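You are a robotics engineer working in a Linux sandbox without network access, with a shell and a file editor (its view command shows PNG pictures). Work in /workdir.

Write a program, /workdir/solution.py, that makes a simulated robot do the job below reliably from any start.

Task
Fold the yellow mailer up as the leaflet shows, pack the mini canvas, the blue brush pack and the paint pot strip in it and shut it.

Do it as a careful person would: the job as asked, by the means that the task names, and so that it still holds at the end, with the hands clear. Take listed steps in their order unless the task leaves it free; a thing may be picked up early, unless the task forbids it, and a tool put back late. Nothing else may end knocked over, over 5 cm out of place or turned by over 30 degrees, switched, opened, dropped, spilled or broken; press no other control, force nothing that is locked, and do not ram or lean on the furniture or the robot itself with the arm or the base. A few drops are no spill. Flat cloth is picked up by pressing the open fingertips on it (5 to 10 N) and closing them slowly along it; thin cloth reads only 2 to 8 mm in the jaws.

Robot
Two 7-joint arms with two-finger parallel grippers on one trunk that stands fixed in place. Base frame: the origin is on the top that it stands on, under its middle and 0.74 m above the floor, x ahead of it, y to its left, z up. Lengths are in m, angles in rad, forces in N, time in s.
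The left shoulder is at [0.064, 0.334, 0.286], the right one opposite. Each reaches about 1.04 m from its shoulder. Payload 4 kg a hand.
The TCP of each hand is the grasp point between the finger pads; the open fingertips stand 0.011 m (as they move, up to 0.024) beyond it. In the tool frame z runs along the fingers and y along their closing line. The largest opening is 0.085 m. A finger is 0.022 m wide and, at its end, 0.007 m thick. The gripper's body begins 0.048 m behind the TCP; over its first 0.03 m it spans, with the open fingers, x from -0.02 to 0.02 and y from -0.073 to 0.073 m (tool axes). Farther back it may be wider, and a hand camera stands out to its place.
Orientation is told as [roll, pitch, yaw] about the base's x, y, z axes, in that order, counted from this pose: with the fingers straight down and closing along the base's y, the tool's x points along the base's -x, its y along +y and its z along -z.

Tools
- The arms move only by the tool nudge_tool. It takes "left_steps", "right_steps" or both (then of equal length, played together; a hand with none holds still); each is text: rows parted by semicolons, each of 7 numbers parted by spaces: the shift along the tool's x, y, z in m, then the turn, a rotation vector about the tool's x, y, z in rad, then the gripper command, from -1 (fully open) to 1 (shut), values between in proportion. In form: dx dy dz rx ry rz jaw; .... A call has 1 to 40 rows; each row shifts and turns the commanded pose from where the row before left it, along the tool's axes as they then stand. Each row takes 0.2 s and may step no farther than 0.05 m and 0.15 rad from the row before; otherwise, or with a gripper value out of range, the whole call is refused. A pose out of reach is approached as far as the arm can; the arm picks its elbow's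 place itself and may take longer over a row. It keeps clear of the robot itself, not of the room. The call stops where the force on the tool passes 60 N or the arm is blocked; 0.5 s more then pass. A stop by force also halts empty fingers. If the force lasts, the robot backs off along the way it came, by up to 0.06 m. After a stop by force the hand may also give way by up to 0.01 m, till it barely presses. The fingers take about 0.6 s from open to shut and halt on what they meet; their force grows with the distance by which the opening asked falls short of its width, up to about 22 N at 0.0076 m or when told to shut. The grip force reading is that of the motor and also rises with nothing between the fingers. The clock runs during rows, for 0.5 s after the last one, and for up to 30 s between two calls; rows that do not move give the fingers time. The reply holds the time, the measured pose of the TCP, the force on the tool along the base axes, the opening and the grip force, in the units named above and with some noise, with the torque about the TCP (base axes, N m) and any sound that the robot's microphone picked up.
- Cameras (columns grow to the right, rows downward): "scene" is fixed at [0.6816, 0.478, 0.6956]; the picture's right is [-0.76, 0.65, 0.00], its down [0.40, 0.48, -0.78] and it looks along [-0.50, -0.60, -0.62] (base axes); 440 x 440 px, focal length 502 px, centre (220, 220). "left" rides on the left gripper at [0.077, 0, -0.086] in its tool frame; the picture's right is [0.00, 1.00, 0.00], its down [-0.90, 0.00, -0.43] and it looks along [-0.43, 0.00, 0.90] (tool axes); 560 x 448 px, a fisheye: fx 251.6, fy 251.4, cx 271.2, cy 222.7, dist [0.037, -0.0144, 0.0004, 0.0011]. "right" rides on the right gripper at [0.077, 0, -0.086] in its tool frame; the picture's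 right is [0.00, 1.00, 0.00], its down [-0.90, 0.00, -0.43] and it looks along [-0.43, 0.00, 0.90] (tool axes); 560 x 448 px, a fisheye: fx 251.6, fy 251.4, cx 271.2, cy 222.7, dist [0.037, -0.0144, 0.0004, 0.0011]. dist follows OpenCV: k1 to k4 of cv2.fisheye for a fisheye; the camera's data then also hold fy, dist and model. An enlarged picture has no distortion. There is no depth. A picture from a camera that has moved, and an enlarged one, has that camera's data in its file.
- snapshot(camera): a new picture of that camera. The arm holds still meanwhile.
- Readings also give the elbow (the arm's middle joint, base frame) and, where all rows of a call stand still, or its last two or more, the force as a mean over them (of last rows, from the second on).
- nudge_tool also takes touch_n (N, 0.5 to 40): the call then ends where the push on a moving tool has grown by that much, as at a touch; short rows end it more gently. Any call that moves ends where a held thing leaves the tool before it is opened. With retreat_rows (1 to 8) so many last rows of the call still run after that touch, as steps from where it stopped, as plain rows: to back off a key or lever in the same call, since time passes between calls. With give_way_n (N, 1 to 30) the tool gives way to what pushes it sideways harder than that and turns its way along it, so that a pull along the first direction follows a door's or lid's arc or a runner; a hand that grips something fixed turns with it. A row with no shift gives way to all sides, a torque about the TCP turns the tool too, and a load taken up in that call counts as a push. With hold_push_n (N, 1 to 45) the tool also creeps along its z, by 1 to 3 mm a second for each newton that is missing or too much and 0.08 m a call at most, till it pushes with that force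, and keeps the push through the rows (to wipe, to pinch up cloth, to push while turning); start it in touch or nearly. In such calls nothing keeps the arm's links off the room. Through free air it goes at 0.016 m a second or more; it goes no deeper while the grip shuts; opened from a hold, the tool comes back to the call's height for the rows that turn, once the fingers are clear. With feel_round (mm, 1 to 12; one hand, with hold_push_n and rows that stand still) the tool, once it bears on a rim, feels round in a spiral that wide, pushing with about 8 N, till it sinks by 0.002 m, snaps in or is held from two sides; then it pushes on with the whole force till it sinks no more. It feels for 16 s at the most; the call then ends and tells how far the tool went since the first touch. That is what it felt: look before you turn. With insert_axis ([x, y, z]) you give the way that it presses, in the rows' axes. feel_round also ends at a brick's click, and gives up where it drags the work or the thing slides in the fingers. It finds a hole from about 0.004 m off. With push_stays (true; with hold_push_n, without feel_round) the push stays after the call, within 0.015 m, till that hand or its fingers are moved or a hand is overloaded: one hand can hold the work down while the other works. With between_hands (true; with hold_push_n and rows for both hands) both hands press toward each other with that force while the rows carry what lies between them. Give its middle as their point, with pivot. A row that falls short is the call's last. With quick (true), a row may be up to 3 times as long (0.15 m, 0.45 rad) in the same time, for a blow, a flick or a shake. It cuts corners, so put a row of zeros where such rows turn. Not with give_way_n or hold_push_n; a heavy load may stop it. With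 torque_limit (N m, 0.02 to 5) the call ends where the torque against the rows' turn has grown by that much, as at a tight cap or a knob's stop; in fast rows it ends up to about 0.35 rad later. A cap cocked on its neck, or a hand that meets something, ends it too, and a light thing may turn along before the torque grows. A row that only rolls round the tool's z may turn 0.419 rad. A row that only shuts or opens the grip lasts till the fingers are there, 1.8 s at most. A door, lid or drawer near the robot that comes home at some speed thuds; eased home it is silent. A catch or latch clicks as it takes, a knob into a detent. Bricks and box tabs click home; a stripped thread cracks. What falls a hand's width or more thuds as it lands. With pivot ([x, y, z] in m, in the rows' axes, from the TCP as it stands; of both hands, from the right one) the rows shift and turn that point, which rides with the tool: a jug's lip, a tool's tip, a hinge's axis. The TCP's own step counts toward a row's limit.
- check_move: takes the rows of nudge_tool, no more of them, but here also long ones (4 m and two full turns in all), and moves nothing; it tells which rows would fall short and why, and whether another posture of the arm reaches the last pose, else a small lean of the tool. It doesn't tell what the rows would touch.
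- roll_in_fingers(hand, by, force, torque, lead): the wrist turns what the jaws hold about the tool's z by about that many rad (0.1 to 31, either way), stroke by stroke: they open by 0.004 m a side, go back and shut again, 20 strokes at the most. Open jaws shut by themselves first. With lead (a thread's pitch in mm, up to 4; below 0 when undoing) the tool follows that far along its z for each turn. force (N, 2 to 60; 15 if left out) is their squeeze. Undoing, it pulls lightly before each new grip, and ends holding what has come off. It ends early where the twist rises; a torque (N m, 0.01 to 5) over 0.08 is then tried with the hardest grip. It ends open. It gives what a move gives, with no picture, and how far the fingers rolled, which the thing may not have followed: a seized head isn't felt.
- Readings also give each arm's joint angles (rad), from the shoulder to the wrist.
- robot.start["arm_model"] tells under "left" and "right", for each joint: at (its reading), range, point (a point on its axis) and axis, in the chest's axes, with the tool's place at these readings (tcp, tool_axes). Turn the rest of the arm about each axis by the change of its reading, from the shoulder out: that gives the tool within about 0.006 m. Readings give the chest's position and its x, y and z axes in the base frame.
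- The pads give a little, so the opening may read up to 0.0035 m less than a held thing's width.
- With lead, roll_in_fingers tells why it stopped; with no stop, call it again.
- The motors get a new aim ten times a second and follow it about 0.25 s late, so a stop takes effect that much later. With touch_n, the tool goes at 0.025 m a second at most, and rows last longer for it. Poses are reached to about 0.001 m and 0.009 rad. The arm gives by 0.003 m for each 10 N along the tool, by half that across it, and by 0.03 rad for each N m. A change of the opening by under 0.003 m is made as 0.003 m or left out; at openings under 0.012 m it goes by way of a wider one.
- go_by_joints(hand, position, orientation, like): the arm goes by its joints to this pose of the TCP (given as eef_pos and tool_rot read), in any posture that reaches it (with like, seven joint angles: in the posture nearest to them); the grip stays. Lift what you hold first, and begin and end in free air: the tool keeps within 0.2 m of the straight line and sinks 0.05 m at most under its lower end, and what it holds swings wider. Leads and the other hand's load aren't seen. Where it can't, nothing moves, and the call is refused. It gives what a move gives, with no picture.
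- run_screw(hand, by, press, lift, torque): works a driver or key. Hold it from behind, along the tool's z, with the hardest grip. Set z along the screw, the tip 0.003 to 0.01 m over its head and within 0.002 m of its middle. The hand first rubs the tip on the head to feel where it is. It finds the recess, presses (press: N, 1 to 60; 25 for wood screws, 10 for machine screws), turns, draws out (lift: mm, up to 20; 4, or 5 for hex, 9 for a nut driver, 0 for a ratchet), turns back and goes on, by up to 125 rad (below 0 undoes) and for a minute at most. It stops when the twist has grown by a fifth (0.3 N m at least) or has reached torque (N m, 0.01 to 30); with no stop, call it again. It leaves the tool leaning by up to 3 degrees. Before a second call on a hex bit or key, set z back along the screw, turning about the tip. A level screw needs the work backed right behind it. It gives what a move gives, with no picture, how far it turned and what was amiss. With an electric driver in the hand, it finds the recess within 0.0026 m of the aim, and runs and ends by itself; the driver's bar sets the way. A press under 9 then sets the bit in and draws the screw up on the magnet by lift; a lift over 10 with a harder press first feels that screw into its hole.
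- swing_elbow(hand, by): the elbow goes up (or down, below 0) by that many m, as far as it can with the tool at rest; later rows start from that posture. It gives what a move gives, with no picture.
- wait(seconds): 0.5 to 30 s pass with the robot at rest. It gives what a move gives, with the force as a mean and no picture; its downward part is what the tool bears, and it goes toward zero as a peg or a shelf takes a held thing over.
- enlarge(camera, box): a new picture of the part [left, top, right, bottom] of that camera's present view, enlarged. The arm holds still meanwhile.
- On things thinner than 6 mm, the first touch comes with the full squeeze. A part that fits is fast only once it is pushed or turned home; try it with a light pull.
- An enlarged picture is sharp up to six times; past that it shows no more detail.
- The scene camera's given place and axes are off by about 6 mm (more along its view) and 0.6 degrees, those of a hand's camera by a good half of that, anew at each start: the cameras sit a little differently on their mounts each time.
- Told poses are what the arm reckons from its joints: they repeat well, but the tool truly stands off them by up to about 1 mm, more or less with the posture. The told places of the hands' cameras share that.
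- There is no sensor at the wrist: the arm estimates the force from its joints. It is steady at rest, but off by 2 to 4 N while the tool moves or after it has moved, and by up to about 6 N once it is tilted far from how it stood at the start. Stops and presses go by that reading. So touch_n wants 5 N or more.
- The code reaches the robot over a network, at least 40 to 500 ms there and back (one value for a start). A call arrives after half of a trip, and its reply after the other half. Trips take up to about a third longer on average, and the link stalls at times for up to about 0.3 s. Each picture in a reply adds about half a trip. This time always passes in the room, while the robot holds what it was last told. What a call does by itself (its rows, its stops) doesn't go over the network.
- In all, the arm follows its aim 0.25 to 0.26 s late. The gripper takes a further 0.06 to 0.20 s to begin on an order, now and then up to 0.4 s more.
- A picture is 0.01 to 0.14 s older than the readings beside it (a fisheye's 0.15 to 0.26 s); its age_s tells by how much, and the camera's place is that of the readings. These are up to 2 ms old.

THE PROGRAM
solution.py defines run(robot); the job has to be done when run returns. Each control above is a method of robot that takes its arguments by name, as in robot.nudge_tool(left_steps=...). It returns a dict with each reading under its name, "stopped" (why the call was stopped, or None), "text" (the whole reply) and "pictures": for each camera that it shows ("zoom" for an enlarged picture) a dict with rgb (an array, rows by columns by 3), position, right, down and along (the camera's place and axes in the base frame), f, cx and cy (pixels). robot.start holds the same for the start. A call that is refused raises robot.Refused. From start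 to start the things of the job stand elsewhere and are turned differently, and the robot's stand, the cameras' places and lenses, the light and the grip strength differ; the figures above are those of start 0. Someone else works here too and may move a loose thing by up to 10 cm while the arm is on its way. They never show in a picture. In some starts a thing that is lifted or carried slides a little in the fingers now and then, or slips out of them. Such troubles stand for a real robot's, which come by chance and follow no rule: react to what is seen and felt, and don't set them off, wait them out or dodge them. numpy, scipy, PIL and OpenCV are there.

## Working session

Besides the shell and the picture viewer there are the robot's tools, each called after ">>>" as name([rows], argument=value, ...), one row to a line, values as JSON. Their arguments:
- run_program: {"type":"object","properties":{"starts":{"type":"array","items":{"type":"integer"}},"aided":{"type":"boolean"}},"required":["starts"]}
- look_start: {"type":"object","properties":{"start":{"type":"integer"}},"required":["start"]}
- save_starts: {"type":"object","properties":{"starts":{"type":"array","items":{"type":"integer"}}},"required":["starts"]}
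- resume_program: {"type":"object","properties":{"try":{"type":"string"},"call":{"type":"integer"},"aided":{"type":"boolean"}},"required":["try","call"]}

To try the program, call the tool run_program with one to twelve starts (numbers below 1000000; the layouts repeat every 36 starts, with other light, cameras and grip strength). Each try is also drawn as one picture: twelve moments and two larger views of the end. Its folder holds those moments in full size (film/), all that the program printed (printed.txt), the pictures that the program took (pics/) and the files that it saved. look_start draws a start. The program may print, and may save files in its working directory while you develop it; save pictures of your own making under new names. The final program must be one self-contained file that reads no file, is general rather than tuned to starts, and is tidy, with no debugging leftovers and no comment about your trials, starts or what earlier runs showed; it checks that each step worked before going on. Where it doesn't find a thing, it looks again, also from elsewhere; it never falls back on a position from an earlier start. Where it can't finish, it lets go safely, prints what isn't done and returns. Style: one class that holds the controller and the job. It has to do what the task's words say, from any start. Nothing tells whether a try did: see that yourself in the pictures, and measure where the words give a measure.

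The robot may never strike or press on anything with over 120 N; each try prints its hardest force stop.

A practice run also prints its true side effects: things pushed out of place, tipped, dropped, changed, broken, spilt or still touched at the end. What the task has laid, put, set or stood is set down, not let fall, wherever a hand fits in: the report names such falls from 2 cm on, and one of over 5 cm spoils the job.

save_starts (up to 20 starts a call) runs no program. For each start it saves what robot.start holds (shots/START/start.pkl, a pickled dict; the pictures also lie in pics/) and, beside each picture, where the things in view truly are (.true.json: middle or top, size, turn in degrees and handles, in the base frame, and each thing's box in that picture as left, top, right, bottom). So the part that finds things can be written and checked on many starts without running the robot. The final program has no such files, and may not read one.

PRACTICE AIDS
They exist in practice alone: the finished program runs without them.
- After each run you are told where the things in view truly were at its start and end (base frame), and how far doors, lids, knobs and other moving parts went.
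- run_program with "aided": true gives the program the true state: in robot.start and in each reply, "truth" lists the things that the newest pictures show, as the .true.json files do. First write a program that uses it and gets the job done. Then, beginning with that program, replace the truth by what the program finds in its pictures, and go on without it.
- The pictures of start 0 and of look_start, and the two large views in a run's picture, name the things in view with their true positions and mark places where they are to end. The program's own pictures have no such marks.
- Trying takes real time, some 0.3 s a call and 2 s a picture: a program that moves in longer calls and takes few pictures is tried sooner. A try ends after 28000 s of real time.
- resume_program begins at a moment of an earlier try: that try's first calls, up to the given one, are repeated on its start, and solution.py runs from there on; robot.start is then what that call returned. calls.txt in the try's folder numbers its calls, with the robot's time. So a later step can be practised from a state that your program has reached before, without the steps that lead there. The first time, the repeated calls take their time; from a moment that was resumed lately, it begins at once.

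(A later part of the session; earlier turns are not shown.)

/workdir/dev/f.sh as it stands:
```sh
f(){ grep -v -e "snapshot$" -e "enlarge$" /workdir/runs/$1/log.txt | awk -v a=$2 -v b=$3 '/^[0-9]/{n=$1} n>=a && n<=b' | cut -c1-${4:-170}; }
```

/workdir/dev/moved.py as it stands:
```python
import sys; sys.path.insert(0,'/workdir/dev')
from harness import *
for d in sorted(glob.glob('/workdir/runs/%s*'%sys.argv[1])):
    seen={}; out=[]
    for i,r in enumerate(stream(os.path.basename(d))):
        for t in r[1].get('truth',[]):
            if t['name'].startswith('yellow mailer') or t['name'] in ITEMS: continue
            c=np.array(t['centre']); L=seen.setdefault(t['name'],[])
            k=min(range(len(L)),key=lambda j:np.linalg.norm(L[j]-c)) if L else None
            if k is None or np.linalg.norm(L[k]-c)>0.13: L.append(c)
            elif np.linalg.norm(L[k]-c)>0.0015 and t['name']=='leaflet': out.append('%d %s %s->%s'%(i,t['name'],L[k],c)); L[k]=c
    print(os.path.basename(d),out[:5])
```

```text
truly, at the start (base frame, m): yellow mailer middle [0.127, -0.155, 0.002], turned 85.0 degrees; mini canvas middle [0.131, 0.158, 0.008], turned -170.0 degrees; yellow mailer inside top [0.123, -0.155, 0.003], turned 85.0 degrees; blue brush pack middle [0.304, -0.531, 0.008], turned -13.0 degrees; paint pot strip middle [0.258, 0.148, 0.009], turned -35.0 degrees; yellow mailer right front ear middle [0.238, -0.035, 0.002], turned to -0.0 degrees (shut 90.0, open 0.0); yellow mailer front wall middle [0.228, -0.164, 0.002], turned to 0.0 degrees (shut 90.0, open 0.0); yellow mailer right outer wall middle [0.139, -0.015, 0.002], turned to -0.0 degrees (shut 90.0, open 0.0); yellow mailer right wall top middle [0.142, 0.026, 0.002], turned to 0.0 degrees (shut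 90.0, open 0.0); yellow mailer right inner wall middle [0.145, 0.066, 0.002], turned to 0.0 degrees (shut 90.0, open 0.0); yellow mailer left front ear middle [0.217, -0.292, 0.002], turned to -0.0 degrees (shut 90.0, open 0.0); yellow mailer right back ear middle [0.038, -0.019, 0.002], turned to 0.0 degrees (shut 90.0, open 0.0)
truly, at the end (base frame, m): yellow mailer middle [0.295, -0.24, 0.002], turned 91.0 degrees; yellow mailer right wall top middle [0.293, -0.14, 0.077], turned to 90.6 degrees (shut 90.0, open 0.0); yellow mailer left wall top middle [0.296, -0.34, 0.077], turned to 89.8 degrees (shut 90.0, open 0.0); yellow mailer right outer wall middle [0.293, -0.136, 0.039], turned to 89.6 degrees (shut 90.0, open 0.0); yellow mailer left outer wall middle [0.297, -0.343, 0.039], turned to 89.6 degrees (shut 90.0, open 0.0); yellow mailer right lid wing middle [0.292, -0.152, 0.046], turned to 97.2 degrees (shut 90.0, open 0.0); yellow mailer right inner wall middle [0.293, -0.144, 0.039], turned to 88.8 degrees (shut 90.0, open 0.0); yellow mailer left inner wall middle [0.296, -0.336, 0.04], turned to 89.6 degrees (shut 90.0, open 0.0); yellow mailer left lid wing middle [0.295, -0.328, 0.046], turned to 98.3 degrees (shut 90.0, open 0.0); yellow mailer lid middle [0.294, -0.24, 0.074], turned to 91.1 degrees (shut 90.0, open 0.0); yellow mailer front wall middle [0.359, -0.239, 0.039], turned to 89.3 degrees (shut 90.0, open 0.0); yellow mailer tuck flap middle [0.356, -0.239, 0.038], turned to 88.5 degrees (shut 90.0, open 0.0); yellow mailer back wall middle [0.231, -0.241, 0.039], turned to 91.0 degrees (shut 90.0, open 0.0)
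truly, parts that move: yellow mailer right front ear turns from 90 (shut) to 0 (open) degrees: -0 at the start, -27.1 to 153.6 on the way, 89.6 at the end; yellow mailer front wall turns from 90 (shut) to 0 (open) degrees: 0 at the start, 0 to 146.4 on the way, 89.3 at the end; yellow mailer right outer wall turns from 90 (shut) to 0 (open) degrees: -0 at the start, -0 to 90.5 on the way, 89.6 at the end; yellow mailer right wall top turns from 90 (shut) to 0 (open) degrees: 0 at the start, 0 to 91.9 on the way, 90.6 at the end; yellow mailer right inner wall turns from 90 (shut) to 0 (open) degrees: 0 at the start, 0 to 109.8 on the way, 88.8 at the end; yellow mailer left front ear turns from 90 (shut) to 0 (open) degrees: -0 at the start, -27.1 to 155 on the way, 89.6 at the end; yellow mailer right back ear turns from 90 (shut) to 0 (open) degrees: 0 at the start, 0 to 163.3 on the way, 89.6 at the end; yellow mailer left inner wall turns from 90 (shut) to 0 (open) degrees: 0 at the start, 0 to 123.2 on the way, 89.6 at the end

start 176: the program ran to its end; ended at 966 s after 493 calls; force stops 0; side effects: none; picture: runs/065_start176/film.png
truly, at the start (base frame, m): yellow mailer middle [0.16, -0.15, 0.002], turned 122.0 degrees; mini canvas middle [0.119, 0.229, 0.008], turned 98.0 degrees; yellow mailer inside top [0.157, -0.152, 0.003], turned 122.0 degrees; blue brush pack middle [0.231, -0.545, 0.008], turned 25.0 degrees; paint pot strip middle [0.315, 0.161, 0.009], turned -165.0 degrees; yellow mailer front wall middle [0.246, -0.096, 0.002], turned to 0.0 degrees (shut 90.0, open 0.0); yellow mailer left front ear middle [0.314, -0.206, 0.002], turned to -0.0 degrees (shut 90.0, open 0.0); yellow mailer right front ear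 middle [0.177, 0.012, 0.002], turned to -0.0 degrees (shut 90.0, open 0.0); yellow mailer left outer wall middle [0.235, -0.27, 0.002], turned to -0.0 degrees (shut 90.0, open 0.0); yellow mailer left wall top middle [0.257, -0.304, 0.002], turned to 0.0 degrees (shut 90.0, open 0.0); yellow mailer left inner wall middle [0.278, -0.338, 0.002], turned to 0.0 degrees (shut 90.0, open 0.0); yellow mailer right outer wall middle [0.085, -0.031, 0.002], turned to -0.0 degrees (shut 90.0, open 0.0)
truly, at the end (base frame, m): yellow mailer middle [0.296, -0.239, 0.002], turned 91.0 degrees; yellow mailer right wall top middle [0.294, -0.138, 0.077], turned to 87.4 degrees (shut 90.0, open 0.0); yellow mailer left wall top middle [0.298, -0.339, 0.077], turned to 88.8 degrees (shut 90.0, open 0.0); yellow mailer right outer wall middle [0.294, -0.135, 0.039], turned to 89.7 degrees (shut 90.0, open 0.0); yellow mailer left outer wall middle [0.298, -0.342, 0.039], turned to 89.6 degrees (shut 90.0, open 0.0); yellow mailer right inner wall middle [0.294, -0.142, 0.04], turned to 92.0 degrees (shut 90.0, open 0.0); yellow mailer right lid wing middle [0.293, -0.151, 0.046], turned to 99.0 degrees (shut 90.0, open 0.0); yellow mailer left inner wall middle [0.298, -0.335, 0.04], turned to 90.7 degrees (shut 90.0, open 0.0); yellow mailer left lid wing middle [0.297, -0.327, 0.046], turned to 98.1 degrees (shut 90.0, open 0.0); yellow mailer lid middle [0.296, -0.239, 0.074], turned to 91.2 degrees (shut 90.0, open 0.0); yellow mailer front wall middle [0.36, -0.237, 0.039], turned to 89.4 degrees (shut 90.0, open 0.0); yellow mailer tuck flap middle [0.357, -0.237, 0.038], turned to 88.5 degrees (shut 90.0, open 0.0); yellow mailer back wall middle [0.233, -0.24, 0.039],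 turned to 90.9 degrees (shut 90.0, open 0.0)
truly, parts that move: yellow mailer front wall turns from 90 (shut) to 0 (open) degrees: 0 at the start, 0 to 145.3 on the way, 89.4 at the end; yellow mailer left front ear turns from 90 (shut) to 0 (open) degrees: -0 at the start, -24.1 to 155.4 on the way, 89.6 at the end; yellow mailer right front ear turns from 90 (shut) to 0 (open) degrees: -0 at the start, -24.1 to 156 on the way, 89.7 at the end; yellow mailer left outer wall turns from 90 (shut) to 0 (open) degrees: -0 at the start, -0 to 90.4 on the way, 89.6 at the end; yellow mailer left wall top turns from 90 (shut) to 0 (open) degrees: 0 at the start, 0 to 90.5 on the way, 88.8 at the end; yellow mailer left inner wall turns from 90 (shut) to 0 (open) degrees: 0 at the start, 0 to 121.6 on the way, 90.7 at the end; yellow mailer right outer wall turns from 90 (shut) to 0 (open) degrees: -0 at the start, -0 to 90.4 on the way, 89.7 at the end; yellow mailer left back ear turns from 90 (shut) to 0 (open) degrees: 0 at the start, 0 to 165 on the way, 89.6 at the end

start 178: the program ran to its end; ended at 853 s after 444 calls; force stops 0; side effects: none; picture: runs/065_start178/film.png
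truly, at the start (base frame, m): yellow mailer middle [0.298, -0.131, 0.002], turned 67.0 degrees; mini canvas middle [0.297, 0.24, 0.008], turned 157.0 degrees; yellow mailer inside top [0.294, -0.13, 0.003], turned 67.0 degrees; blue brush pack middle [0.213, -0.508, 0.008], turned 101.0 degrees; paint pot strip middle [0.075, 0.154, 0.009], turned 6.0 degrees; yellow mailer left front ear middle [0.339, -0.289, 0.002], turned to -0.0 degrees (shut 90.0, open 0.0); yellow mailer right front ear middle [0.44, -0.052, 0.002], turned to -0.0 degrees (shut 90.0, open 0.0); yellow mailer right inner wall middle [0.385, 0.073, 0.002], turned to 0.0 degrees (shut 90.0, open 0.0); yellow mailer right wall top middle [0.369, 0.036, 0.002], turned to 0.0 degrees (shut 90.0, open 0.0); yellow mailer left inner wall middle [0.211, -0.336, 0.002], turned to 0.0 degrees (shut 90.0, open 0.0); yellow mailer left wall top middle [0.227, -0.299, 0.002], turned to 0.0 degrees (shut 90.0, open 0.0); yellow mailer left outer wall middle [0.243, -0.261, 0.002], turned to -0.0 degrees (shut 90.0, open 0.0); yellow mailer right outer wall middle [0.353, -0.002, 0.002], turned to -0.0 degrees (shut 90.0, open 0.0); yellow mailer front wall middle [0.391, -0.171, 0.002], turned to 0.0 degrees (shut 90.0, open 0.0); yellow mailer right back ear middle [0.256, 0.027, 0.002], turned to 0.0 degrees (shut 90.0, open 0.0); yellow mailer left back ear middle [0.155, -0.211, 0.002], turned to 0.0 degrees (shut 90.0, open 0.0)
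truly, at the end (base frame, m): yellow mailer left wall top middle [0.298, -0.342, 0.076], turned to 92.2 degrees (shut 90.0, open 0.0); yellow mailer right wall top middle [0.296, -0.141, 0.077], turned to 90.8 degrees (shut 90.0, open 0.0); yellow mailer left outer wall middle [0.298, -0.345, 0.039], turned to 89.7 degrees (shut 90.0, open 0.0); yellow mailer right outer wall middle [0.296, -0.138, 0.039], turned to 89.6 degrees (shut 90.0, open 0.0); yellow mailer left lid wing middle [0.297, -0.33, 0.046], turned to 98.1 degrees (shut 90.0, open 0.0); yellow mailer left inner wall middle [0.298, -0.338, 0.039], turned to 87.2 degrees (shut 90.0, open 0.0); yellow mailer right lid wing middle [0.295, -0.154, 0.046], turned to 98.5 degrees (shut 90.0, open 0.0); yellow mailer right inner wall middle [0.296, -0.145, 0.039], turned to 88.7 degrees (shut 90.0, open 0.0); yellow mailer lid middle [0.297, -0.242, 0.074], turned to 91.1 degrees (shut 90.0, open 0.0); yellow mailer front wall middle [0.361, -0.241, 0.039], turned to 89.3 degrees (shut 90.0, open 0.0); yellow mailer tuck flap middle [0.358, -0.241, 0.038], turned to 88.5 degrees (shut 90.0, open 0.0); yellow mailer back wall middle [0.233, -0.242, 0.039], turned to 91.0 degrees (shut 90.0, open 0.0)
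truly, parts that move: yellow mailer left front ear turns from 90 (shut) to 0 (open) degrees: -0 at the start, -27.9 to 156.2 on the way, 89.6 at the end; yellow mailer right front ear turns from 90 (shut) to 0 (open) degrees: -0 at the start, -27.9 to 155.1 on the way, 89.7 at the end; yellow mailer right inner wall turns from 90 (shut) to 0 (open) degrees: 0 at the start, 0 to 110.3 on the way, 88.7 at the end; yellow mailer right wall top turns from 90 (shut) to 0 (open) degrees: 0 at the start, -0.1 to 91.5 on the way, 90.8 at the end; yellow mailer left inner wall turns from 90 (shut) to 0 (open) degrees: 0 at the start, 0 to 109.4 on the way, 87.2 at the end; yellow mailer left wall top turns from 90 (shut) to 0 (open) degrees: 0 at the start, 0 to 92.9 on the way, 92.2 at the end; yellow mailer left outer wall turns from 90 (shut) to 0 (open) degrees: -0 at the start, -0 to 90.3 on the way, 89.7 at the end; yellow mailer right outer wall turns from 90 (shut) to 0 (open) degrees: -0 at the start, -0 to 90.3 on the way, 89.6 at the end

start 179: the program ran to its end; ended at 1114 s after 494 calls; force stops 0; side effects: none; picture: runs/065_start179/film.png
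truly, at the start (base frame, m): yellow mailer middle [0.236, -0.227, 0.002], turned 60.0 degrees; mini canvas middle [0.339, 0.202, 0.008], turned -130.0 degrees; yellow mailer inside top [0.233, -0.225, 0.003], turned 60.0 degrees; blue brush pack middle [0.225, -0.562, 0.008], turned 56.0 degrees; paint pot strip middle [0.252, 0.035, 0.009], turned -154.0 degrees; yellow mailer right front ear middle [0.387, -0.165, 0.002], turned to -0.0 degrees (shut 90.0, open 0.0); yellow mailer right inner wall middle [0.346, -0.034, 0.002], turned to 0.0 degrees (shut 90.0, open 0.0); yellow mailer right wall top middle [0.326, -0.069, 0.002], turned to 0.0 degrees (shut 90.0, open 0.0); yellow mailer right outer wall middle [0.306, -0.105, 0.002], turned to -0.0 degrees (shut 90.0, open 0.0); yellow mailer left front ear middle [0.259, -0.389, 0.002], turned to -0.0 degrees (shut 90.0, open 0.0); yellow mailer front wall middle [0.324, -0.277, 0.002], turned to 0.0 degrees (shut 90.0, open 0.0); yellow mailer right back ear middle [0.213, -0.065, 0.002], turned to 0.0 degrees (shut 90.0, open 0.0); yellow mailer left inner wall middle [0.126, -0.42, 0.002], turned to 0.0 degrees (shut 90.0, open 0.0); yellow mailer left wall top middle [0.146, -0.385, 0.002], turned to 0.0 degrees (shut 90.0, open 0.0)
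truly, at the end (base frame, m): yellow mailer middle [0.3, -0.242, 0.002], turned 91.0 degrees; yellow mailer right wall top middle [0.299, -0.141, 0.077], turned to 90.8 degrees (shut 90.0, open 0.0); yellow mailer left wall top middle [0.301, -0.342, 0.077], turned to 88.0 degrees (shut 90.0, open 0.0); yellow mailer right outer wall middle [0.299, -0.138, 0.039], turned to 89.6 degrees (shut 90.0, open 0.0); yellow mailer left outer wall middle [0.301, -0.345, 0.039], turned to 89.6 degrees (shut 90.0, open 0.0); yellow mailer right inner wall middle [0.299, -0.145, 0.039], turned to 88.6 degrees (shut 90.0, open 0.0); yellow mailer right lid wing middle [0.298, -0.154, 0.046], turned to 98.8 degrees (shut 90.0, open 0.0); yellow mailer left inner wall middle [0.301, -0.338, 0.04], turned to 91.4 degrees (shut 90.0, open 0.0); yellow mailer left lid wing middle [0.3, -0.329, 0.046], turned to 98.5 degrees (shut 90.0, open 0.0); yellow mailer lid middle [0.3, -0.242, 0.074], turned to 91.3 degrees (shut 90.0, open 0.0); yellow mailer front wall middle [0.365, -0.241, 0.039], turned to 89.5 degrees (shut 90.0, open 0.0); yellow mailer tuck flap middle [0.362, -0.241, 0.038], turned to 88.3 degrees (shut 90.0, open 0.0); yellow mailer back wall middle [0.237, -0.242, 0.039], turned to 90.8 degrees (shut 90.0, open 0.0)
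truly, parts that move: yellow mailer right front ear turns from 90 (shut) to 0 (open) degrees: -0 at the start, -27.4 to 153.6 on the way, 89.6 at the end; yellow mailer right inner wall turns from 90 (shut) to 0 (open) degrees: 0 at the start, 0 to 109.2 on the way, 88.6 at the end; yellow mailer right wall top turns from 90 (shut) to 0 (open) degrees: 0 at the start, 0 to 91.4 on the way, 90.8 at the end; yellow mailer right outer wall turns from 90 (shut) to 0 (open) degrees: -0 at the start, -0 to 90.3 on the way, 89.6 at the end; yellow mailer left front ear turns from 90 (shut) to 0 (open) degrees: -0 at the start, -27.4 to 154.6 on the way, 89.6 at the end; yellow mailer front wall turns from 90 (shut) to 0 (open) degrees: 0 at the start, 0 to 146.4 on the way, 89.5 at the end; yellow mailer right back ear turns from 90 (shut) to 0 (open) degrees: 0 at the start, 0 to 164.8 on the way, 89.6 at the end; yellow mailer left inner wall turns from 90 (shut) to 0 (open) degrees: 0 at the start, 0 to 123.7 on the way, 91.4 at the end

start 145: the program ran to its end; ended at 1038 s after 467 calls; force stops 0; side effects: none; picture: runs/065_start145/film.png
truly, at the start (base frame, m): yellow mailer middle [0.242, -0.121, 0.002], turned 80.0 degrees; mini canvas middle [0.17, 0.305, 0.008], turned -151.0 degrees; yellow mailer inside top [0.238, -0.121, 0.003], turned 80.0 degrees; blue brush pack middle [0.229, -0.551, 0.008], turned 88.0 degrees; paint pot strip middle [0.098, 0.169, 0.009], turned 122.0 degrees; yellow mailer right front ear middle [0.362, -0.011, 0.002], turned to -0.0 degrees (shut 90.0, open 0.0); yellow mailer right outer wall middle [0.265, 0.018, 0.002], turned to -0.0 degrees (shut 90.0, open 0.0); yellow mailer right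 wall top middle [0.272, 0.058, 0.002], turned to 0.0 degrees (shut 90.0, open 0.0); yellow mailer right inner wall middle [0.279, 0.098, 0.002], turned to 0.0 degrees (shut 90.0, open 0.0); yellow mailer front wall middle [0.342, -0.138, 0.002], turned to 0.0 degrees (shut 90.0, open 0.0); yellow mailer left front ear middle [0.319, -0.265, 0.002], turned to -0.0 degrees (shut 90.0, open 0.0); yellow mailer right back ear middle [0.164, 0.023, 0.002], turned to 0.0 degrees (shut 90.0, open 0.0); yellow mailer left wall top middle [0.211, -0.301, 0.002], turned to 0.0 degrees (shut 90.0, open 0.0); yellow mailer left inner wall middle [0.205, -0.34, 0.002], turned to 0.0 degrees (shut 90.0, open 0.0); yellow mailer left outer wall middle [0.218, -0.26, 0.002], turned to -0.0 degrees (shut 90.0, open 0.0); yellow mailer back wall middle [0.141, -0.104, 0.002], turned to -0.0 degrees (shut 90.0, open 0.0)
truly, at the end (base frame, m): yellow mailer right wall top middle [0.287, -0.141, 0.077], turned to 90.7 degrees (shut 90.0, open 0.0); yellow mailer left wall top middle [0.286, -0.341, 0.076], turned to 91.1 degrees (shut 90.0, open 0.0); yellow mailer right outer wall middle [0.287, -0.137, 0.039], turned to 89.6 degrees (shut 90.0, open 0.0); yellow mailer left outer wall middle [0.286, -0.344, 0.039], turned to 89.6 degrees (shut 90.0, open 0.0); yellow mailer right inner wall middle [0.287, -0.145, 0.039], turned to 88.8 degrees (shut 90.0, open 0.0); yellow mailer right lid wing middle [0.286, -0.154, 0.046], turned to 99.3 degrees (shut 90.0, open 0.0); yellow mailer left inner wall middle [0.286, -0.337, 0.039], turned to 88.3 degrees (shut 90.0, open 0.0); yellow mailer left lid wing middle [0.285, -0.329, 0.046], turned to 98.9 degrees (shut 90.0, open 0.0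); yellow mailer lid middle [0.286, -0.241, 0.074], turned to 91.2 degrees (shut 90.0, open 0.0); yellow mailer front wall middle [0.351, -0.241, 0.039], turned to 89.4 degrees (shut 90.0, open 0.0); yellow mailer tuck flap middle [0.348, -0.241, 0.038], turned to 88.4 degrees (shut 90.0, open 0.0); yellow mailer back wall middle [0.223, -0.241, 0.039], turned to 90.9 degrees (shut 90.0, open 0.0)
truly, parts that move: yellow mailer right front ear turns from 90 (shut) to 0 (open) degrees: -0 at the start, -27.9 to 154.6 on the way, 89.7 at the end; yellow mailer right outer wall turns from 90 (shut) to 0 (open) degrees: -0 at the start, -0 to 90.6 on the way, 89.6 at the end; yellow mailer right wall top turns from 90 (shut) to 0 (open) degrees: 0 at the start, 0 to 92.1 on the way, 90.7 at the end; yellow mailer right inner wall turns from 90 (shut) to 0 (open) degrees: 0 at the start, 0 to 107.8 on the way, 88.8 at the end; yellow mailer front wall turns from 90 (shut) to 0 (open) degrees: 0 at the start, 0 to 147 on the way, 89.4 at the end; yellow mailer left front ear turns from 90 (shut) to 0 (open) degrees: -0 at the start, -27.9 to 155.7 on the way, 89.6 at the end; yellow mailer right back ear turns from 90 (shut) to 0 (open) degrees: 0 at the start, 0 to 165.5 on the way, 89.6 at the end; yellow mailer left wall top turns from 90 (shut) to 0 (open) degrees: 0 at the start, 0 to 91.9 on the way, 91.1 at the end

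start 161: the program ran to its end; ended at 1200 s after 578 calls; force stops 0; side effects: none; picture: runs/065_start161/film.png
truly, at the start (base frame, m): yellow mailer middle [0.233, 0.075, 0.002], turned -102.0 degrees; mini canvas middle [0.311, -0.285, 0.008], turned -124.0 degrees; yellow mailer inside top [0.237, 0.075, 0.003], turned -102.0 degrees; blue brush pack middle [0.171, 0.428, 0.008], turned -88.0 degrees; paint pot strip middle [0.04, -0.167, 0.009], turned -41.0 degrees; yellow mailer left back ear middle [0.357, 0.182, 0.002], turned to 0.0 degrees (shut 90.0, open 0.0); yellow mailer left lid wing middle [0.455, 0.153, 0.002], turned to 0.0 degrees (shut 90.0, open 0.0); yellow mailer right lid wing middle [0.406, -0.083, 0.002], turned to 0.0 degrees (shut 90.0, open 0.0); leaflet middle [0.5, 0.453, 0.133], turned -92.0 degrees; yellow mailer left wall top middle [0.269, 0.254, 0.002], turned to 0.0 degrees (shut 90.0, open 0.0); yellow mailer left outer wall middle [0.261, 0.214, 0.002], turned to -0.0 degrees (shut 90.0, open 0.0); yellow mailer left inner wall middle [0.277, 0.293, 0.002], turned to 0.0 degrees (shut 90.0, open 0.0); yellow mailer right back ear middle [0.305, -0.071, 0.002], turned to 0.0 degrees (shut 90.0, open 0.0); yellow mailer back wall middle [0.333, 0.055, 0.002], turned to -0.0 degrees (shut 90.0, open 0.0); yellow mailer lid middle [0.43, 0.035, 0.002], turned to -0.0 degrees (shut 90.0, open 0.0); yellow mailer tuck flap middle [0.525, 0.016, 0.002], turned to -0.0 degrees (shut 90.0, open 0.0)
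truly, at the end (base frame, m): yellow mailer right wall top middle [0.297, -0.141, 0.077], turned to 90.7 degrees (shut 90.0, open 0.0); yellow mailer left wall top middle [0.296, -0.341, 0.077], turned to 90.1 degrees (shut 90.0, open 0.0); yellow mailer right outer wall middle [0.297, -0.138, 0.039], turned to 89.6 degrees (shut 90.0, open 0.0); yellow mailer left outer wall middle [0.296, -0.345, 0.039], turned to 89.6 degrees (shut 90.0, open 0.0); yellow mailer right lid wing middle [0.296, -0.153, 0.046], turned to 97.6 degrees (shut 90.0, open 0.0); yellow mailer right inner wall middle [0.297, -0.145, 0.039], turned to 88.8 degrees (shut 90.0, open 0.0); yellow mailer left lid wing middle [0.295, -0.33, 0.046], turned to 97.3 degrees (shut 90.0, open 0.0); yellow mailer left inner wall middle [0.296, -0.338, 0.04], turned to 89.3 degrees (shut 90.0, open 0.0); yellow mailer lid middle [0.296, -0.241, 0.074], turned to 91.2 degrees (shut 90.0, open 0.0); yellow mailer front wall middle [0.361, -0.242, 0.039], turned to 89.4 degrees (shut 90.0, open 0.0); leaflet middle [0.463, -0.87, 0.133], turned -90.0 degrees; yellow mailer tuck flap middle [0.358, -0.242, 0.038], turned to 88.5 degrees (shut 90.0, open 0.0); yellow mailer back wall middle [0.233, -0.241, 0.039], turned to 90.9 degrees (shut 90.0, open 0.0)
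truly, parts that move: yellow mailer left back ear turns from 90 (shut) to 0 (open) degrees: 0 at the start, 0 to 164 on the way, 89.6 at the end; yellow mailer left lid wing turns from 90 (shut) to 0 (open) degrees: 0 at the start, 0 to 168.5 on the way, 97.3 at the end; yellow mailer right lid wing turns from 90 (shut) to 0 (open) degrees: 0 at the start, 0 to 169 on the way, 97.6 at the end; yellow mailer left wall top turns from 90 (shut) to 0 (open) degrees: 0 at the start, 0 to 91.8 on the way, 90.1 at the end; yellow mailer left outer wall turns from 90 (shut) to 0 (open) degrees: -0 at the start, -0 to 90.3 on the way, 89.6 at the end; yellow mailer left inner wall turns from 90 (shut) to 0 (open) degrees: 0 at the start, 0 to 111.2 on the way, 89.3 at the end; yellow mailer right back ear turns from 90 (shut) to 0 (open) degrees: 0 at the start, 0 to 164.1 on the way, 89.6 at the end; yellow mailer back wall turns from 90 (shut) to 0 (open) degrees: -0 at the start, -0.2 to 90.9 on the way, 90.9 at the end
```

```bash
cd /workdir; bash dev/s.sh 065 25 | cut -c1-150; python dev/moved.py 065 | grep -v '\[\]'; . dev/f.sh; f 065_start173 300 320 220
```

```text
== /workdir/runs/065_start145
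120 290 overbend<fold_front_ear R tip[-123 -31 50] e[-64 21 1] F[0 0 0] w4.1 STOP stopped in row 13 (right hand): the held thing left the tool; the co
285 CHOSE left [0.179 0.31  0.026] ((0, 35, 0),) n 24 top 0.32
294 CHOSE left [0.179 0.31  0.026] ((0, 35, 0),) n 24 top 0.32
299 CHOSE right [0.18  0.213 0.023] ((, 0, 0),) n 29 top 0.32
321 CHOSE right [ 0.232 -0.55   0.026] ((, 0, 0),) n 26 top 0.32
343 CHOSE left [0.098 0.175 0.029] ((0, 25, 0),) n 50 top 0.32
352 CHOSE left [0.28  0.239 0.32 ] (([0.28  , 0.235 , 1.5708]),) n 48 top 0.32
362 CHOSE right [0.28  0.25  0.027] ((0, 0, 0),) n 32 top 0.32
467 DONE
467 real 1674
== /workdir/runs/065_start161
35 CHOSE right [ 0.314 -0.281  0.026] ((, -15, 0),) n 17 top 0.32
42 CHOSE right [ 0.516 -0.489  0.32 ] (([ 0.52  , -0.485 ,  0.7854]),) n 45 top 0.32
58 CHOSE left [ 0.055 -0.176  0.027] ((0, 0, 0),) n 32 top 0.32
65 CHOSE left [0.3  0.49 0.32] (([0.3   , 0.475 , 1.5708]),) n 35 top 0.35
214 471 overbend<fold_front_ear R tip[-142 -57 48] e[-83 -5 -1] F[-1 -3 1] w3.0 STOP stopped in row 4 (right hand): the held thing left the tool; the 
217 485 overbend<fold_front_ear R tip[-78 -30 51] e[22 -6 0] F[1 -1 -1] w4.2 STOP stopped in row 7 (right hand): the held thing left the tool; the com
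268 568 overbend<fold_front_ear L tip[143 -67 47] e[84 -11 -3] F[-1 -1 0] w3.0 STOP stopped in row 3 (left hand): the held thing left the tool; the co
367 CHOSE right [ 0.52  -0.484  0.023] ((, 0, 0),) n 26 top 0.32
381 796 put_in<pack R tip[-1 -2 89] e[0 0 -2] F[0 -1 2] w0.0 STOP stopped in row 7 (right hand): the held thing left the tool; the commanded pose is n
387 CHOSE right [ 0.319 -0.251  0.026] ((, 0, 0),) n 16 top 0.32
404 CHOSE left [0.172 0.441 0.028] ((0, 35, 0),) n 23 top 0.32
411 CHOSE left [0.169 0.626 0.32 ] (([0.16  , 0.635 , 2.3562]),) n 41 top 0.32
412 857 put_aside<pack L tip[822 137 48] e[-45 -6 1] F[0 0 -1] w0.0 STOP stopped in row 28 (left hand): the held thing left the tool; the commanded po
436 CHOSE left [0.162 0.575 0.028] ((0, -15, 0),) n 12 top 0.32
443 CHOSE left [0.224 0.619 0.32 ] (([0.22  , 0.615 , 0.7854]),) n 5 top 0.32
451 CHOSE left [0.22  0.615 0.026] ((0, 0, 0),) n 11 top 0.32
473 CHOSE left [0.3   0.49  0.027] ((0, 0, 0),) n 18 top 0.32
576 MEASURE lid 85 true 91.2 [46, 12351, 12470, 11263, 9123, 7574, 5905, 3757, 1874, 561, 0, 0, 0, 0]
576 RuntimeError: the lid has come open again
578 PRINT Not done: shutting it (the lid has come open again).
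578 DONE
578 real 1906
== /workdir/runs/065_start167
37 CHOSE right [0.356 0.124 0.023] ((, 0, 0),) n 24 top 0.32
44 CHOSE right [0.26  0.215 0.32 ] (([0.26  , 0.215 , 4.7124]),) n 7 top 0.32
98 CHOSE left [0.395 0.273 0.027] ((, 0, 0),) n 24 top 0.32
105 CHOSE left [0.35  0.345 0.32 ] (([0.36  , 0.335 , 2.3562]),) n 13 top 0.32
337 CHOSE right [0.264 0.216 0.023] ((, 0, 0),) n 29 top 0.32
346 CHOSE right [0.26  0.215 0.023] ((, 0, 0),) n 29 top 0.32
351 CHOSE right [0.338 0.218 0.023] ((, 0, 0),) n 30 top 0.32
374 CHOSE right [ 0.312 -0.56   0.026] ((, 0, 0),) n 7 top 0.32
396 CHOSE left [0.352 0.344 0.027] ((, 0, 0),) n 11 top 0.32
489 FIT measure<measure<shut 301 [ 1.6 -0.2 -1.5]
498 DONE
498 real 1560
== /workdir/runs/065_start169
44 FIND blue brush pack 0.99 [ 174. -689.  322.] [14. 33. -2.]
47 CHOSE right [0.14  0.036 0.027] ((0, 0, 0),) n 29 top 0.32
54 CHOSE right [0.134 0.095 0.32 ] (([0.12 , 0.095, 0.   ]),) n 11 top 0.32
65 FIND blue brush pack 0.99 [ 174. -691.  322.] [14. 31. -2.]
311 CHOSE left [0.161 0.204 0.026] ((, -15, 0),) n 23 top 0.32
320 CHOSE left [0.16  0.204 0.026] ((, -15, 0),) n 23 top 0.32
325 CHOSE right [0.226 0.162 0.023] ((0, 0, 0),) n 27 top 0.32
348 CHOSE right [ 0.158 -0.721  0.026] ((0, 0, 0),) n 14 top 0.32
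370 CHOSE right [0.136 0.095 0.027] ((0, 0, 0),) n 29 top 0.32
411 FIT measure<measure<shut 442 [ 2.9  1.  -0.1]
475 DONE
475 real 1426
== /workdir/runs/065_start170
34 FIND blue brush pack 1.09 [ 332. -407.   90.] [ 2. 19. -1.]
37 CHOSE right [ 0.33  -0.426  0.026] ((, 0, 0),) n 20 top 0.32
44 CHOSE right [ 0.3   -0.525  0.32 ] (([ 0.3   , -0.525 ,  2.3562]),) n 13 top 0.32
306 CHOSE left [0.057 0.176 0.026] ((, 35, 0),) n 48 top 0.32
314 CHOSE left [0.252 0.167 0.32 ] (([0.26 , 0.175, 3.927]),) n 44 top 0.32
325 CHOSE right [0.26  0.175 0.023] ((, 0, 0),) n 27 top 0.32
348 CHOSE right [ 0.3   -0.523  0.026] ((, 0, 0),) n 10 top 0.32
371 CHOSE left [0.372 0.299 0.027] ((0, 0, 0),) n 13 top 0.32
475 MEASURE lid 85 true 91.2 [30, 17831, 15436, 11352, 7759, 5920, 4428, 2895, 1407, 235, 22, 9, 4, 0]
475 RuntimeError: the lid has come open again
477 PRINT Not done: shutting it (the lid has come open again).
477 DONE
477 real 1463
== /workdir/runs/065_start171
28 FIND blue brush pack 1.04 [ 308. -190.  255.] [17. 71. -0.]
34 FIND mini canvas 1.05 [ 70. 578. 100.] [-4. 10.  2.]
37 CHOSE left [ 0.294 -0.261  0.026] ((, 0, 0),) n 33 top 0.32
44 CHOSE left [0.3   0.475 0.32 ] (([0.3   , 0.475 , ]),) n 31 top 0.32
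56 FIND mini canvas 1.04 [ 71. 580.  99.] [-3. 12.  1.]
59 CHOSE left [0.372 0.369 0.027] ((, 0, 0),) n 42 top 0.32
66 CHOSE left [0.35  0.625 0.32 ] (([0.36 , 0.635, 3.927]),) n 51 top 0.32
79 FIND mini canvas 1.05 [ 71. 578. 100.] [-3. 10.  2.]
141 FIT approach<drag<fold 538 [3.1 0.5 0.5]
192 FIT approach<fold_front_ear<fold_tray 351 [ 3.  -0.4  0.2]
195 371 fold_front_ear<fold_tray R tip[-142 -78 46] e[0 0 0] F[-1 0 1] w3.8 STOP stopped in row 3 (right hand): the held thing left the tool; the comm
204 FIT measure<measure<fold_tray 406 [3.  0.4 0.2]
306 FIT pull<raise_back_wall<fold_tray 154 [3.3 0.3 0.9] fw 71/75 liw 9/14
310 FIT pull<raise_back_wall<fold_tray 135 [ 4.  -0.6  1.4] fw 72/75 riw 13/16
336 FIT approach<roll_side<lock_side 330 [ 2.3 -0.7  0.7] fw 71/87 riw 10/16
369 CHOSE left [0.072 0.578 0.026] ((0, -15, 0),) n 17 top 0.32
376 CHOSE left [0.12 0.62 0.32] (([0.12  , 0.615 , 1.5708]),) n 6 top 0.32
384 CHOSE left [0.12  0.615 0.023] ((0, 0, 0),) n 24 top 0.32
406 CHOSE left [0.299 0.477 0.026] ((, 0, 0),) n 6 top 0.32
428 CHOSE left [0.349 0.624 0.027] ((, 0, 0),) n 14 top 0.32
532 DONE
532 real 1663
== /workdir/runs/065_start172
293 CHOSE left [0.05  0.177 0.026] ((, 35, 0),) n 50 top 0.32
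301 CHOSE left [0.152 0.075 0.32 ] (([0.14 , 0.075, 0.   ]),) n 9 top 0.32
309 CHOSE right [0.14  0.075 0.023] ((0, 0, 0),) n 29 top 0.32
331 CHOSE right [ 0.149 -0.563  0.028] ((0, -15, 0),) n 28 top 0.32
338 CHOSE right [ 0.12  -0.631  0.32 ] (([ 0.12  , -0.625 ,  4.7124]),) n 9 top 0.32
346 CHOSE right [ 0.12  -0.625  0.026] ((0, 0, 0),) n 26 top 0.32
370 CHOSE right [0.251 0.238 0.027] ((0, 0, 0),) n 32 top 0.32
473 DONE
473 real 1541
== /workdir/runs/065_start173
128 238 overbend<fold_front_ear R tip[-143 -65 48] e[-84 -13 -1] F[1 0 1] w4.0 STOP stopped in row 3 (right hand): the held thing left the tool; the c
131 254 overbend<fold_front_ear R tip[-94 -25 52] e[6 0 1] F[1 1 0] w4.0 STOP stopped in row 12 (right hand): the held thing left the tool; the comman
183 325 overbend<fold_front_ear L tip[143 -68 47] e[84 -16 -2] F[0 0 0] w4.0 STOP stopped in row 2 (left hand): the held thing left the tool; the comm
307 CHOSE left [0.005 0.221 0.026] ((0, 35, 0),) n 44 top 0.32
311 565 pick<pack L tip[461 300 91] e[2 8 53] F[-1 0 0] w85.0 STOP stopped in row 3 (left hand): the arm was blocked (forearm on something outside); t
311 RuntimeError: the left hand was stopped in row 3 (left hand): the arm was blocked (forearm on something outside); the commanded pose is now the me
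314 PRINT Not done: packing the three things, shutting it (the left hand was stopped in row 3 (left hand): the arm was blocked (forearm on something o
314 DONE
314 real 1039
== /workdir/runs/065_start175
34 FIND blue brush pack 0.99 [ 310. -500.  346.] [ 7. 31. -1.]
37 CHOSE right [0.132 0.158 0.023] ((, 0, 0),) n 30 top 0.32
44 CHOSE right [0.28  0.255 0.32 ] (([0.28  , 0.255 , 5.4978]),) n 23 top 0.32
56 FIND blue brush pack 0.99 [ 310. -500.  346.] [ 6. 31. -2.]
59 CHOSE left [0.272 0.14  0.027] ((0, 0, 0),) n 21 top 0.32
66 CHOSE left [0.334 0.375 0.32 ] (([0.32 , 0.375, 0.   ]),) n 15 top 0.32
78 FIND blue brush pack 0.99 [ 310. -500.  346.] [ 7. 31. -1.]
129 FIND blue brush pack 0.99 [ 310. -500.  346.] [ 6. 31. -2.]
172 356 overbend<fold_front_ear R tip[-143 -62 47] e[-84 -12 -1] F[1 1 0] w4.0 STOP stopped in row 3 (right hand): the held thing left the tool; the c
225 451 overbend<fold_front_ear L tip[144 -60 48] e[85 -10 -1] F[2 1 0] w3.6 STOP stopped in row 3 (left hand): the held thing left the tool; the comm
313 620 lock_side<fold_tray L tip[99 -1 20] e[-1 -1 10] F[-2 2 0] w18.4 STOP stopped in row 3 (left hand): the held thing left the tool; the commanded
348 CHOSE right [0.275 0.257 0.023] ((, 0, 0),) n 33 top 0.32
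371 CHOSE right [ 0.304 -0.53   0.026] ((0, 0, 0),) n 6 top 0.32
394 CHOSE left [0.336 0.374 0.027] ((0, 0, 0),) n 10 top 0.32
497 DONE
497 real 1595
== /workdir/runs/065_start176
27 FIND mini canvas 0.98 [124. 228.  88.] [  5.  -1. -10.]
36 CHOSE right [0.302 0.154 0.027] ((, 0, 0),) n 26 top 0.32
43 CHOSE right [0.29  0.225 0.32 ] (([0.3  , 0.235, 3.927]),) n 7 top 0.32
161 339 overbend<fold_front_ear R tip[-100 -26 53] e[-1 -1 1] F[0 1 -2] w4.0 STOP stopped in row 13 (right hand): the held thing left the tool; the co
327 CHOSE left [0.123 0.217 0.026] ((0, 35, 0),) n 34 top 0.32
334 CHOSE left [0.34  0.107 0.32 ] (([0.34  , 0.095 , 4.7124]),) n 40 top 0.32
344 CHOSE right [0.34  0.095 0.023] ((, 0, 0),) n 24 top 0.32
367 CHOSE right [ 0.235 -0.543  0.026] ((0, 0, 0),) n 11 top 0.32
389 CHOSE right [0.291 0.223 0.027] ((, 0, 0),) n 30 top 0.32
493 DONE
493 real 1587
== /workdir/runs/065_start178
281 CHOSE right [0.296 0.243 0.023] ((, 0, 0),) n 32 top 0.32
303 CHOSE right [ 0.216 -0.512  0.028] ((, -15, 0),) n 20 top 0.32
310 CHOSE right [ 0.224 -0.609  0.32 ] (([ 0.22  , -0.605 ,  2.3562]),) n 8 top 0.32
318 CHOSE right [ 0.22  -0.605  0.026] ((, 0, 0),) n 10 top 0.32
340 CHOSE right [0.091 0.156 0.027] ((0, 0, 0),) n 31 top 0.32
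444 DONE
444 real 1475
== /workdir/runs/065_start179
28 FIND blue brush pack 1.09 [ 262. -507.  236.] [37. 55. -0.]
38 CHOSE right [0.24  0.028 0.027] ((, 0, 0),) n 26 top 0.32
45 CHOSE right [0.22 0.2  0.32] (([0.22  , 0.215 , 4.7124]),) n 19 top 0.32
58 FIND blue brush pack 1.03 [ 232. -550.   57.] [ 7. 12.  1.]
102 CHOSE right [0.338 0.201 0.023] ((, 0, 0),) n 30 top 0.32
109 CHOSE right [ 0.38  -0.545  0.32 ] (([ 0.38  , -0.545 ,  2.3562]),) n 29 top 0.32
175 419 fold_front_ear<fold_tray R tip[-144 -77 47] e[-1 0 0] F[1 0 1] w4.0 STOP stopped in row 3 (right hand): the held thing left the tool; the comm
228 526 fold_front_ear<fold_tray L tip[143 -75 47] e[0 0 0] F[1 -2 0] w3.3 STOP stopped in row 3 (left hand): the held thing left the tool; the comman
232 544 overbend<fold_front_ear L tip[96 -20 47] e[-3 0 0] F[2 -2 1] w4.0 STOP stopped in row 12 (left hand): the held thing left the tool; the comman
303 683 press<lock_side R tip[-99 0 8] e[1 0 -2] F[-1 1 4] w16.5 STOP stopped in row 4 (right hand): the held thing left the tool; the commanded pose 
346 CHOSE right [ 0.382 -0.544  0.023] ((, 0, 0),) n 11 top 0.32
368 CHOSE right [ 0.228 -0.558  0.026] ((, 0, 0),) n 20 top 0.32
391 CHOSE right [0.225 0.199 0.027] ((, 0, 0),) n 28 top 0.32
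494 DONE
494 real 1718
303 544 hover<park L tip[761 -48 308] e[1 0 -1] F[1 1 2] w85.0
304 546 unwind<hover go_by_joints left [-0.2 0.1 0.4 1.7 -0. 1.3 0.6] -> [-0.7 0.1 -0.1 1.7 0. 1.3 0.6]
305 547 rise<hover R tip[-1 -65 296] e[0 -1 -1] F[1 0 -2] w40.0
306 552 hover<park R tip[-280 -50 309] e[0 -1 1] F[1 0 -1] w85.0
307 552 reaches<choose check_move ['every row is in reach']
CHOSE left [0.005 0.221 0.026] ((0, 35, 0),) n 44 top 0.32
308 561 pick<pack L tip[461 290 310] e[0 0 -1] F[-2 0 -1] w85.0
309 563 pick<pack L tip[460 288 111] e[-1 -2 0] F[-1 1 0] w85.0
FIND mini canvas 1.35 [ 15. 221.  12.] [-1. -2.  2.]
311 565 pick<pack L tip[461 300 91] e[2 8 53] F[-1 0 0] w85.0 STOP stopped in row 3 (left hand): the arm was blocked (forearm on something outside); the commanded pose is now th ['the left forearm leant on something, up 
FAILED Traceback (most recent call last):
  File "/workdir/dev/job.py", line 1272, in work
    step()
    ~~~~^^
  File "/workdir/dev/job.py", line 1143, in pack
    hand, hold, awry = self.pick(name)
                       ~~~~~~~~~^^^^^^
  File "/workdir/dev/job.py", line 1039, in pick
    self.move(hand, [raised(pose, 0.12), raised(pose, pose[0][2] + 0.022)])
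    ~~~~~~~~~^^^^^^^^^^^^^^^^^^^^^^^^^^^^^^^^^^^^^^^^^^^^^^^^^^^^^^^^^^^^^^
  File "/workdir/dev/job.py", line 336, in move
    raise RuntimeError('the %s hand was %s' % (hand, stop))
RuntimeError: the left hand was stopped in row 3 (left hand): the arm was blocked (forearm on something outside); the commanded pose is now the measured one

312 566 grip<let_go L tip[461 300 92] e[0 0 0] F[-1 0 -1] w85.0 ['hardest press of base, trunk or arm so far: 97 N']
313 568 rise<let_go L tip[461 300 310] e[0 1 -1] F[-2 1 -1] w85.0 ['hardest press of base, trunk or arm so far: 97 N']
314 569 grip<let_go R tip[-279 -50 309] e[0 0 0] F[1 0 -2] w85.0 ['hardest press of base, trunk or arm so far: 97 N']
PRINT Not done: packing the three things, shutting it (the left hand was stopped in row 3 (left hand): the arm was blocked (forearm on something outside); the commanded pose is now the measured one).
DONE
real 1039
```

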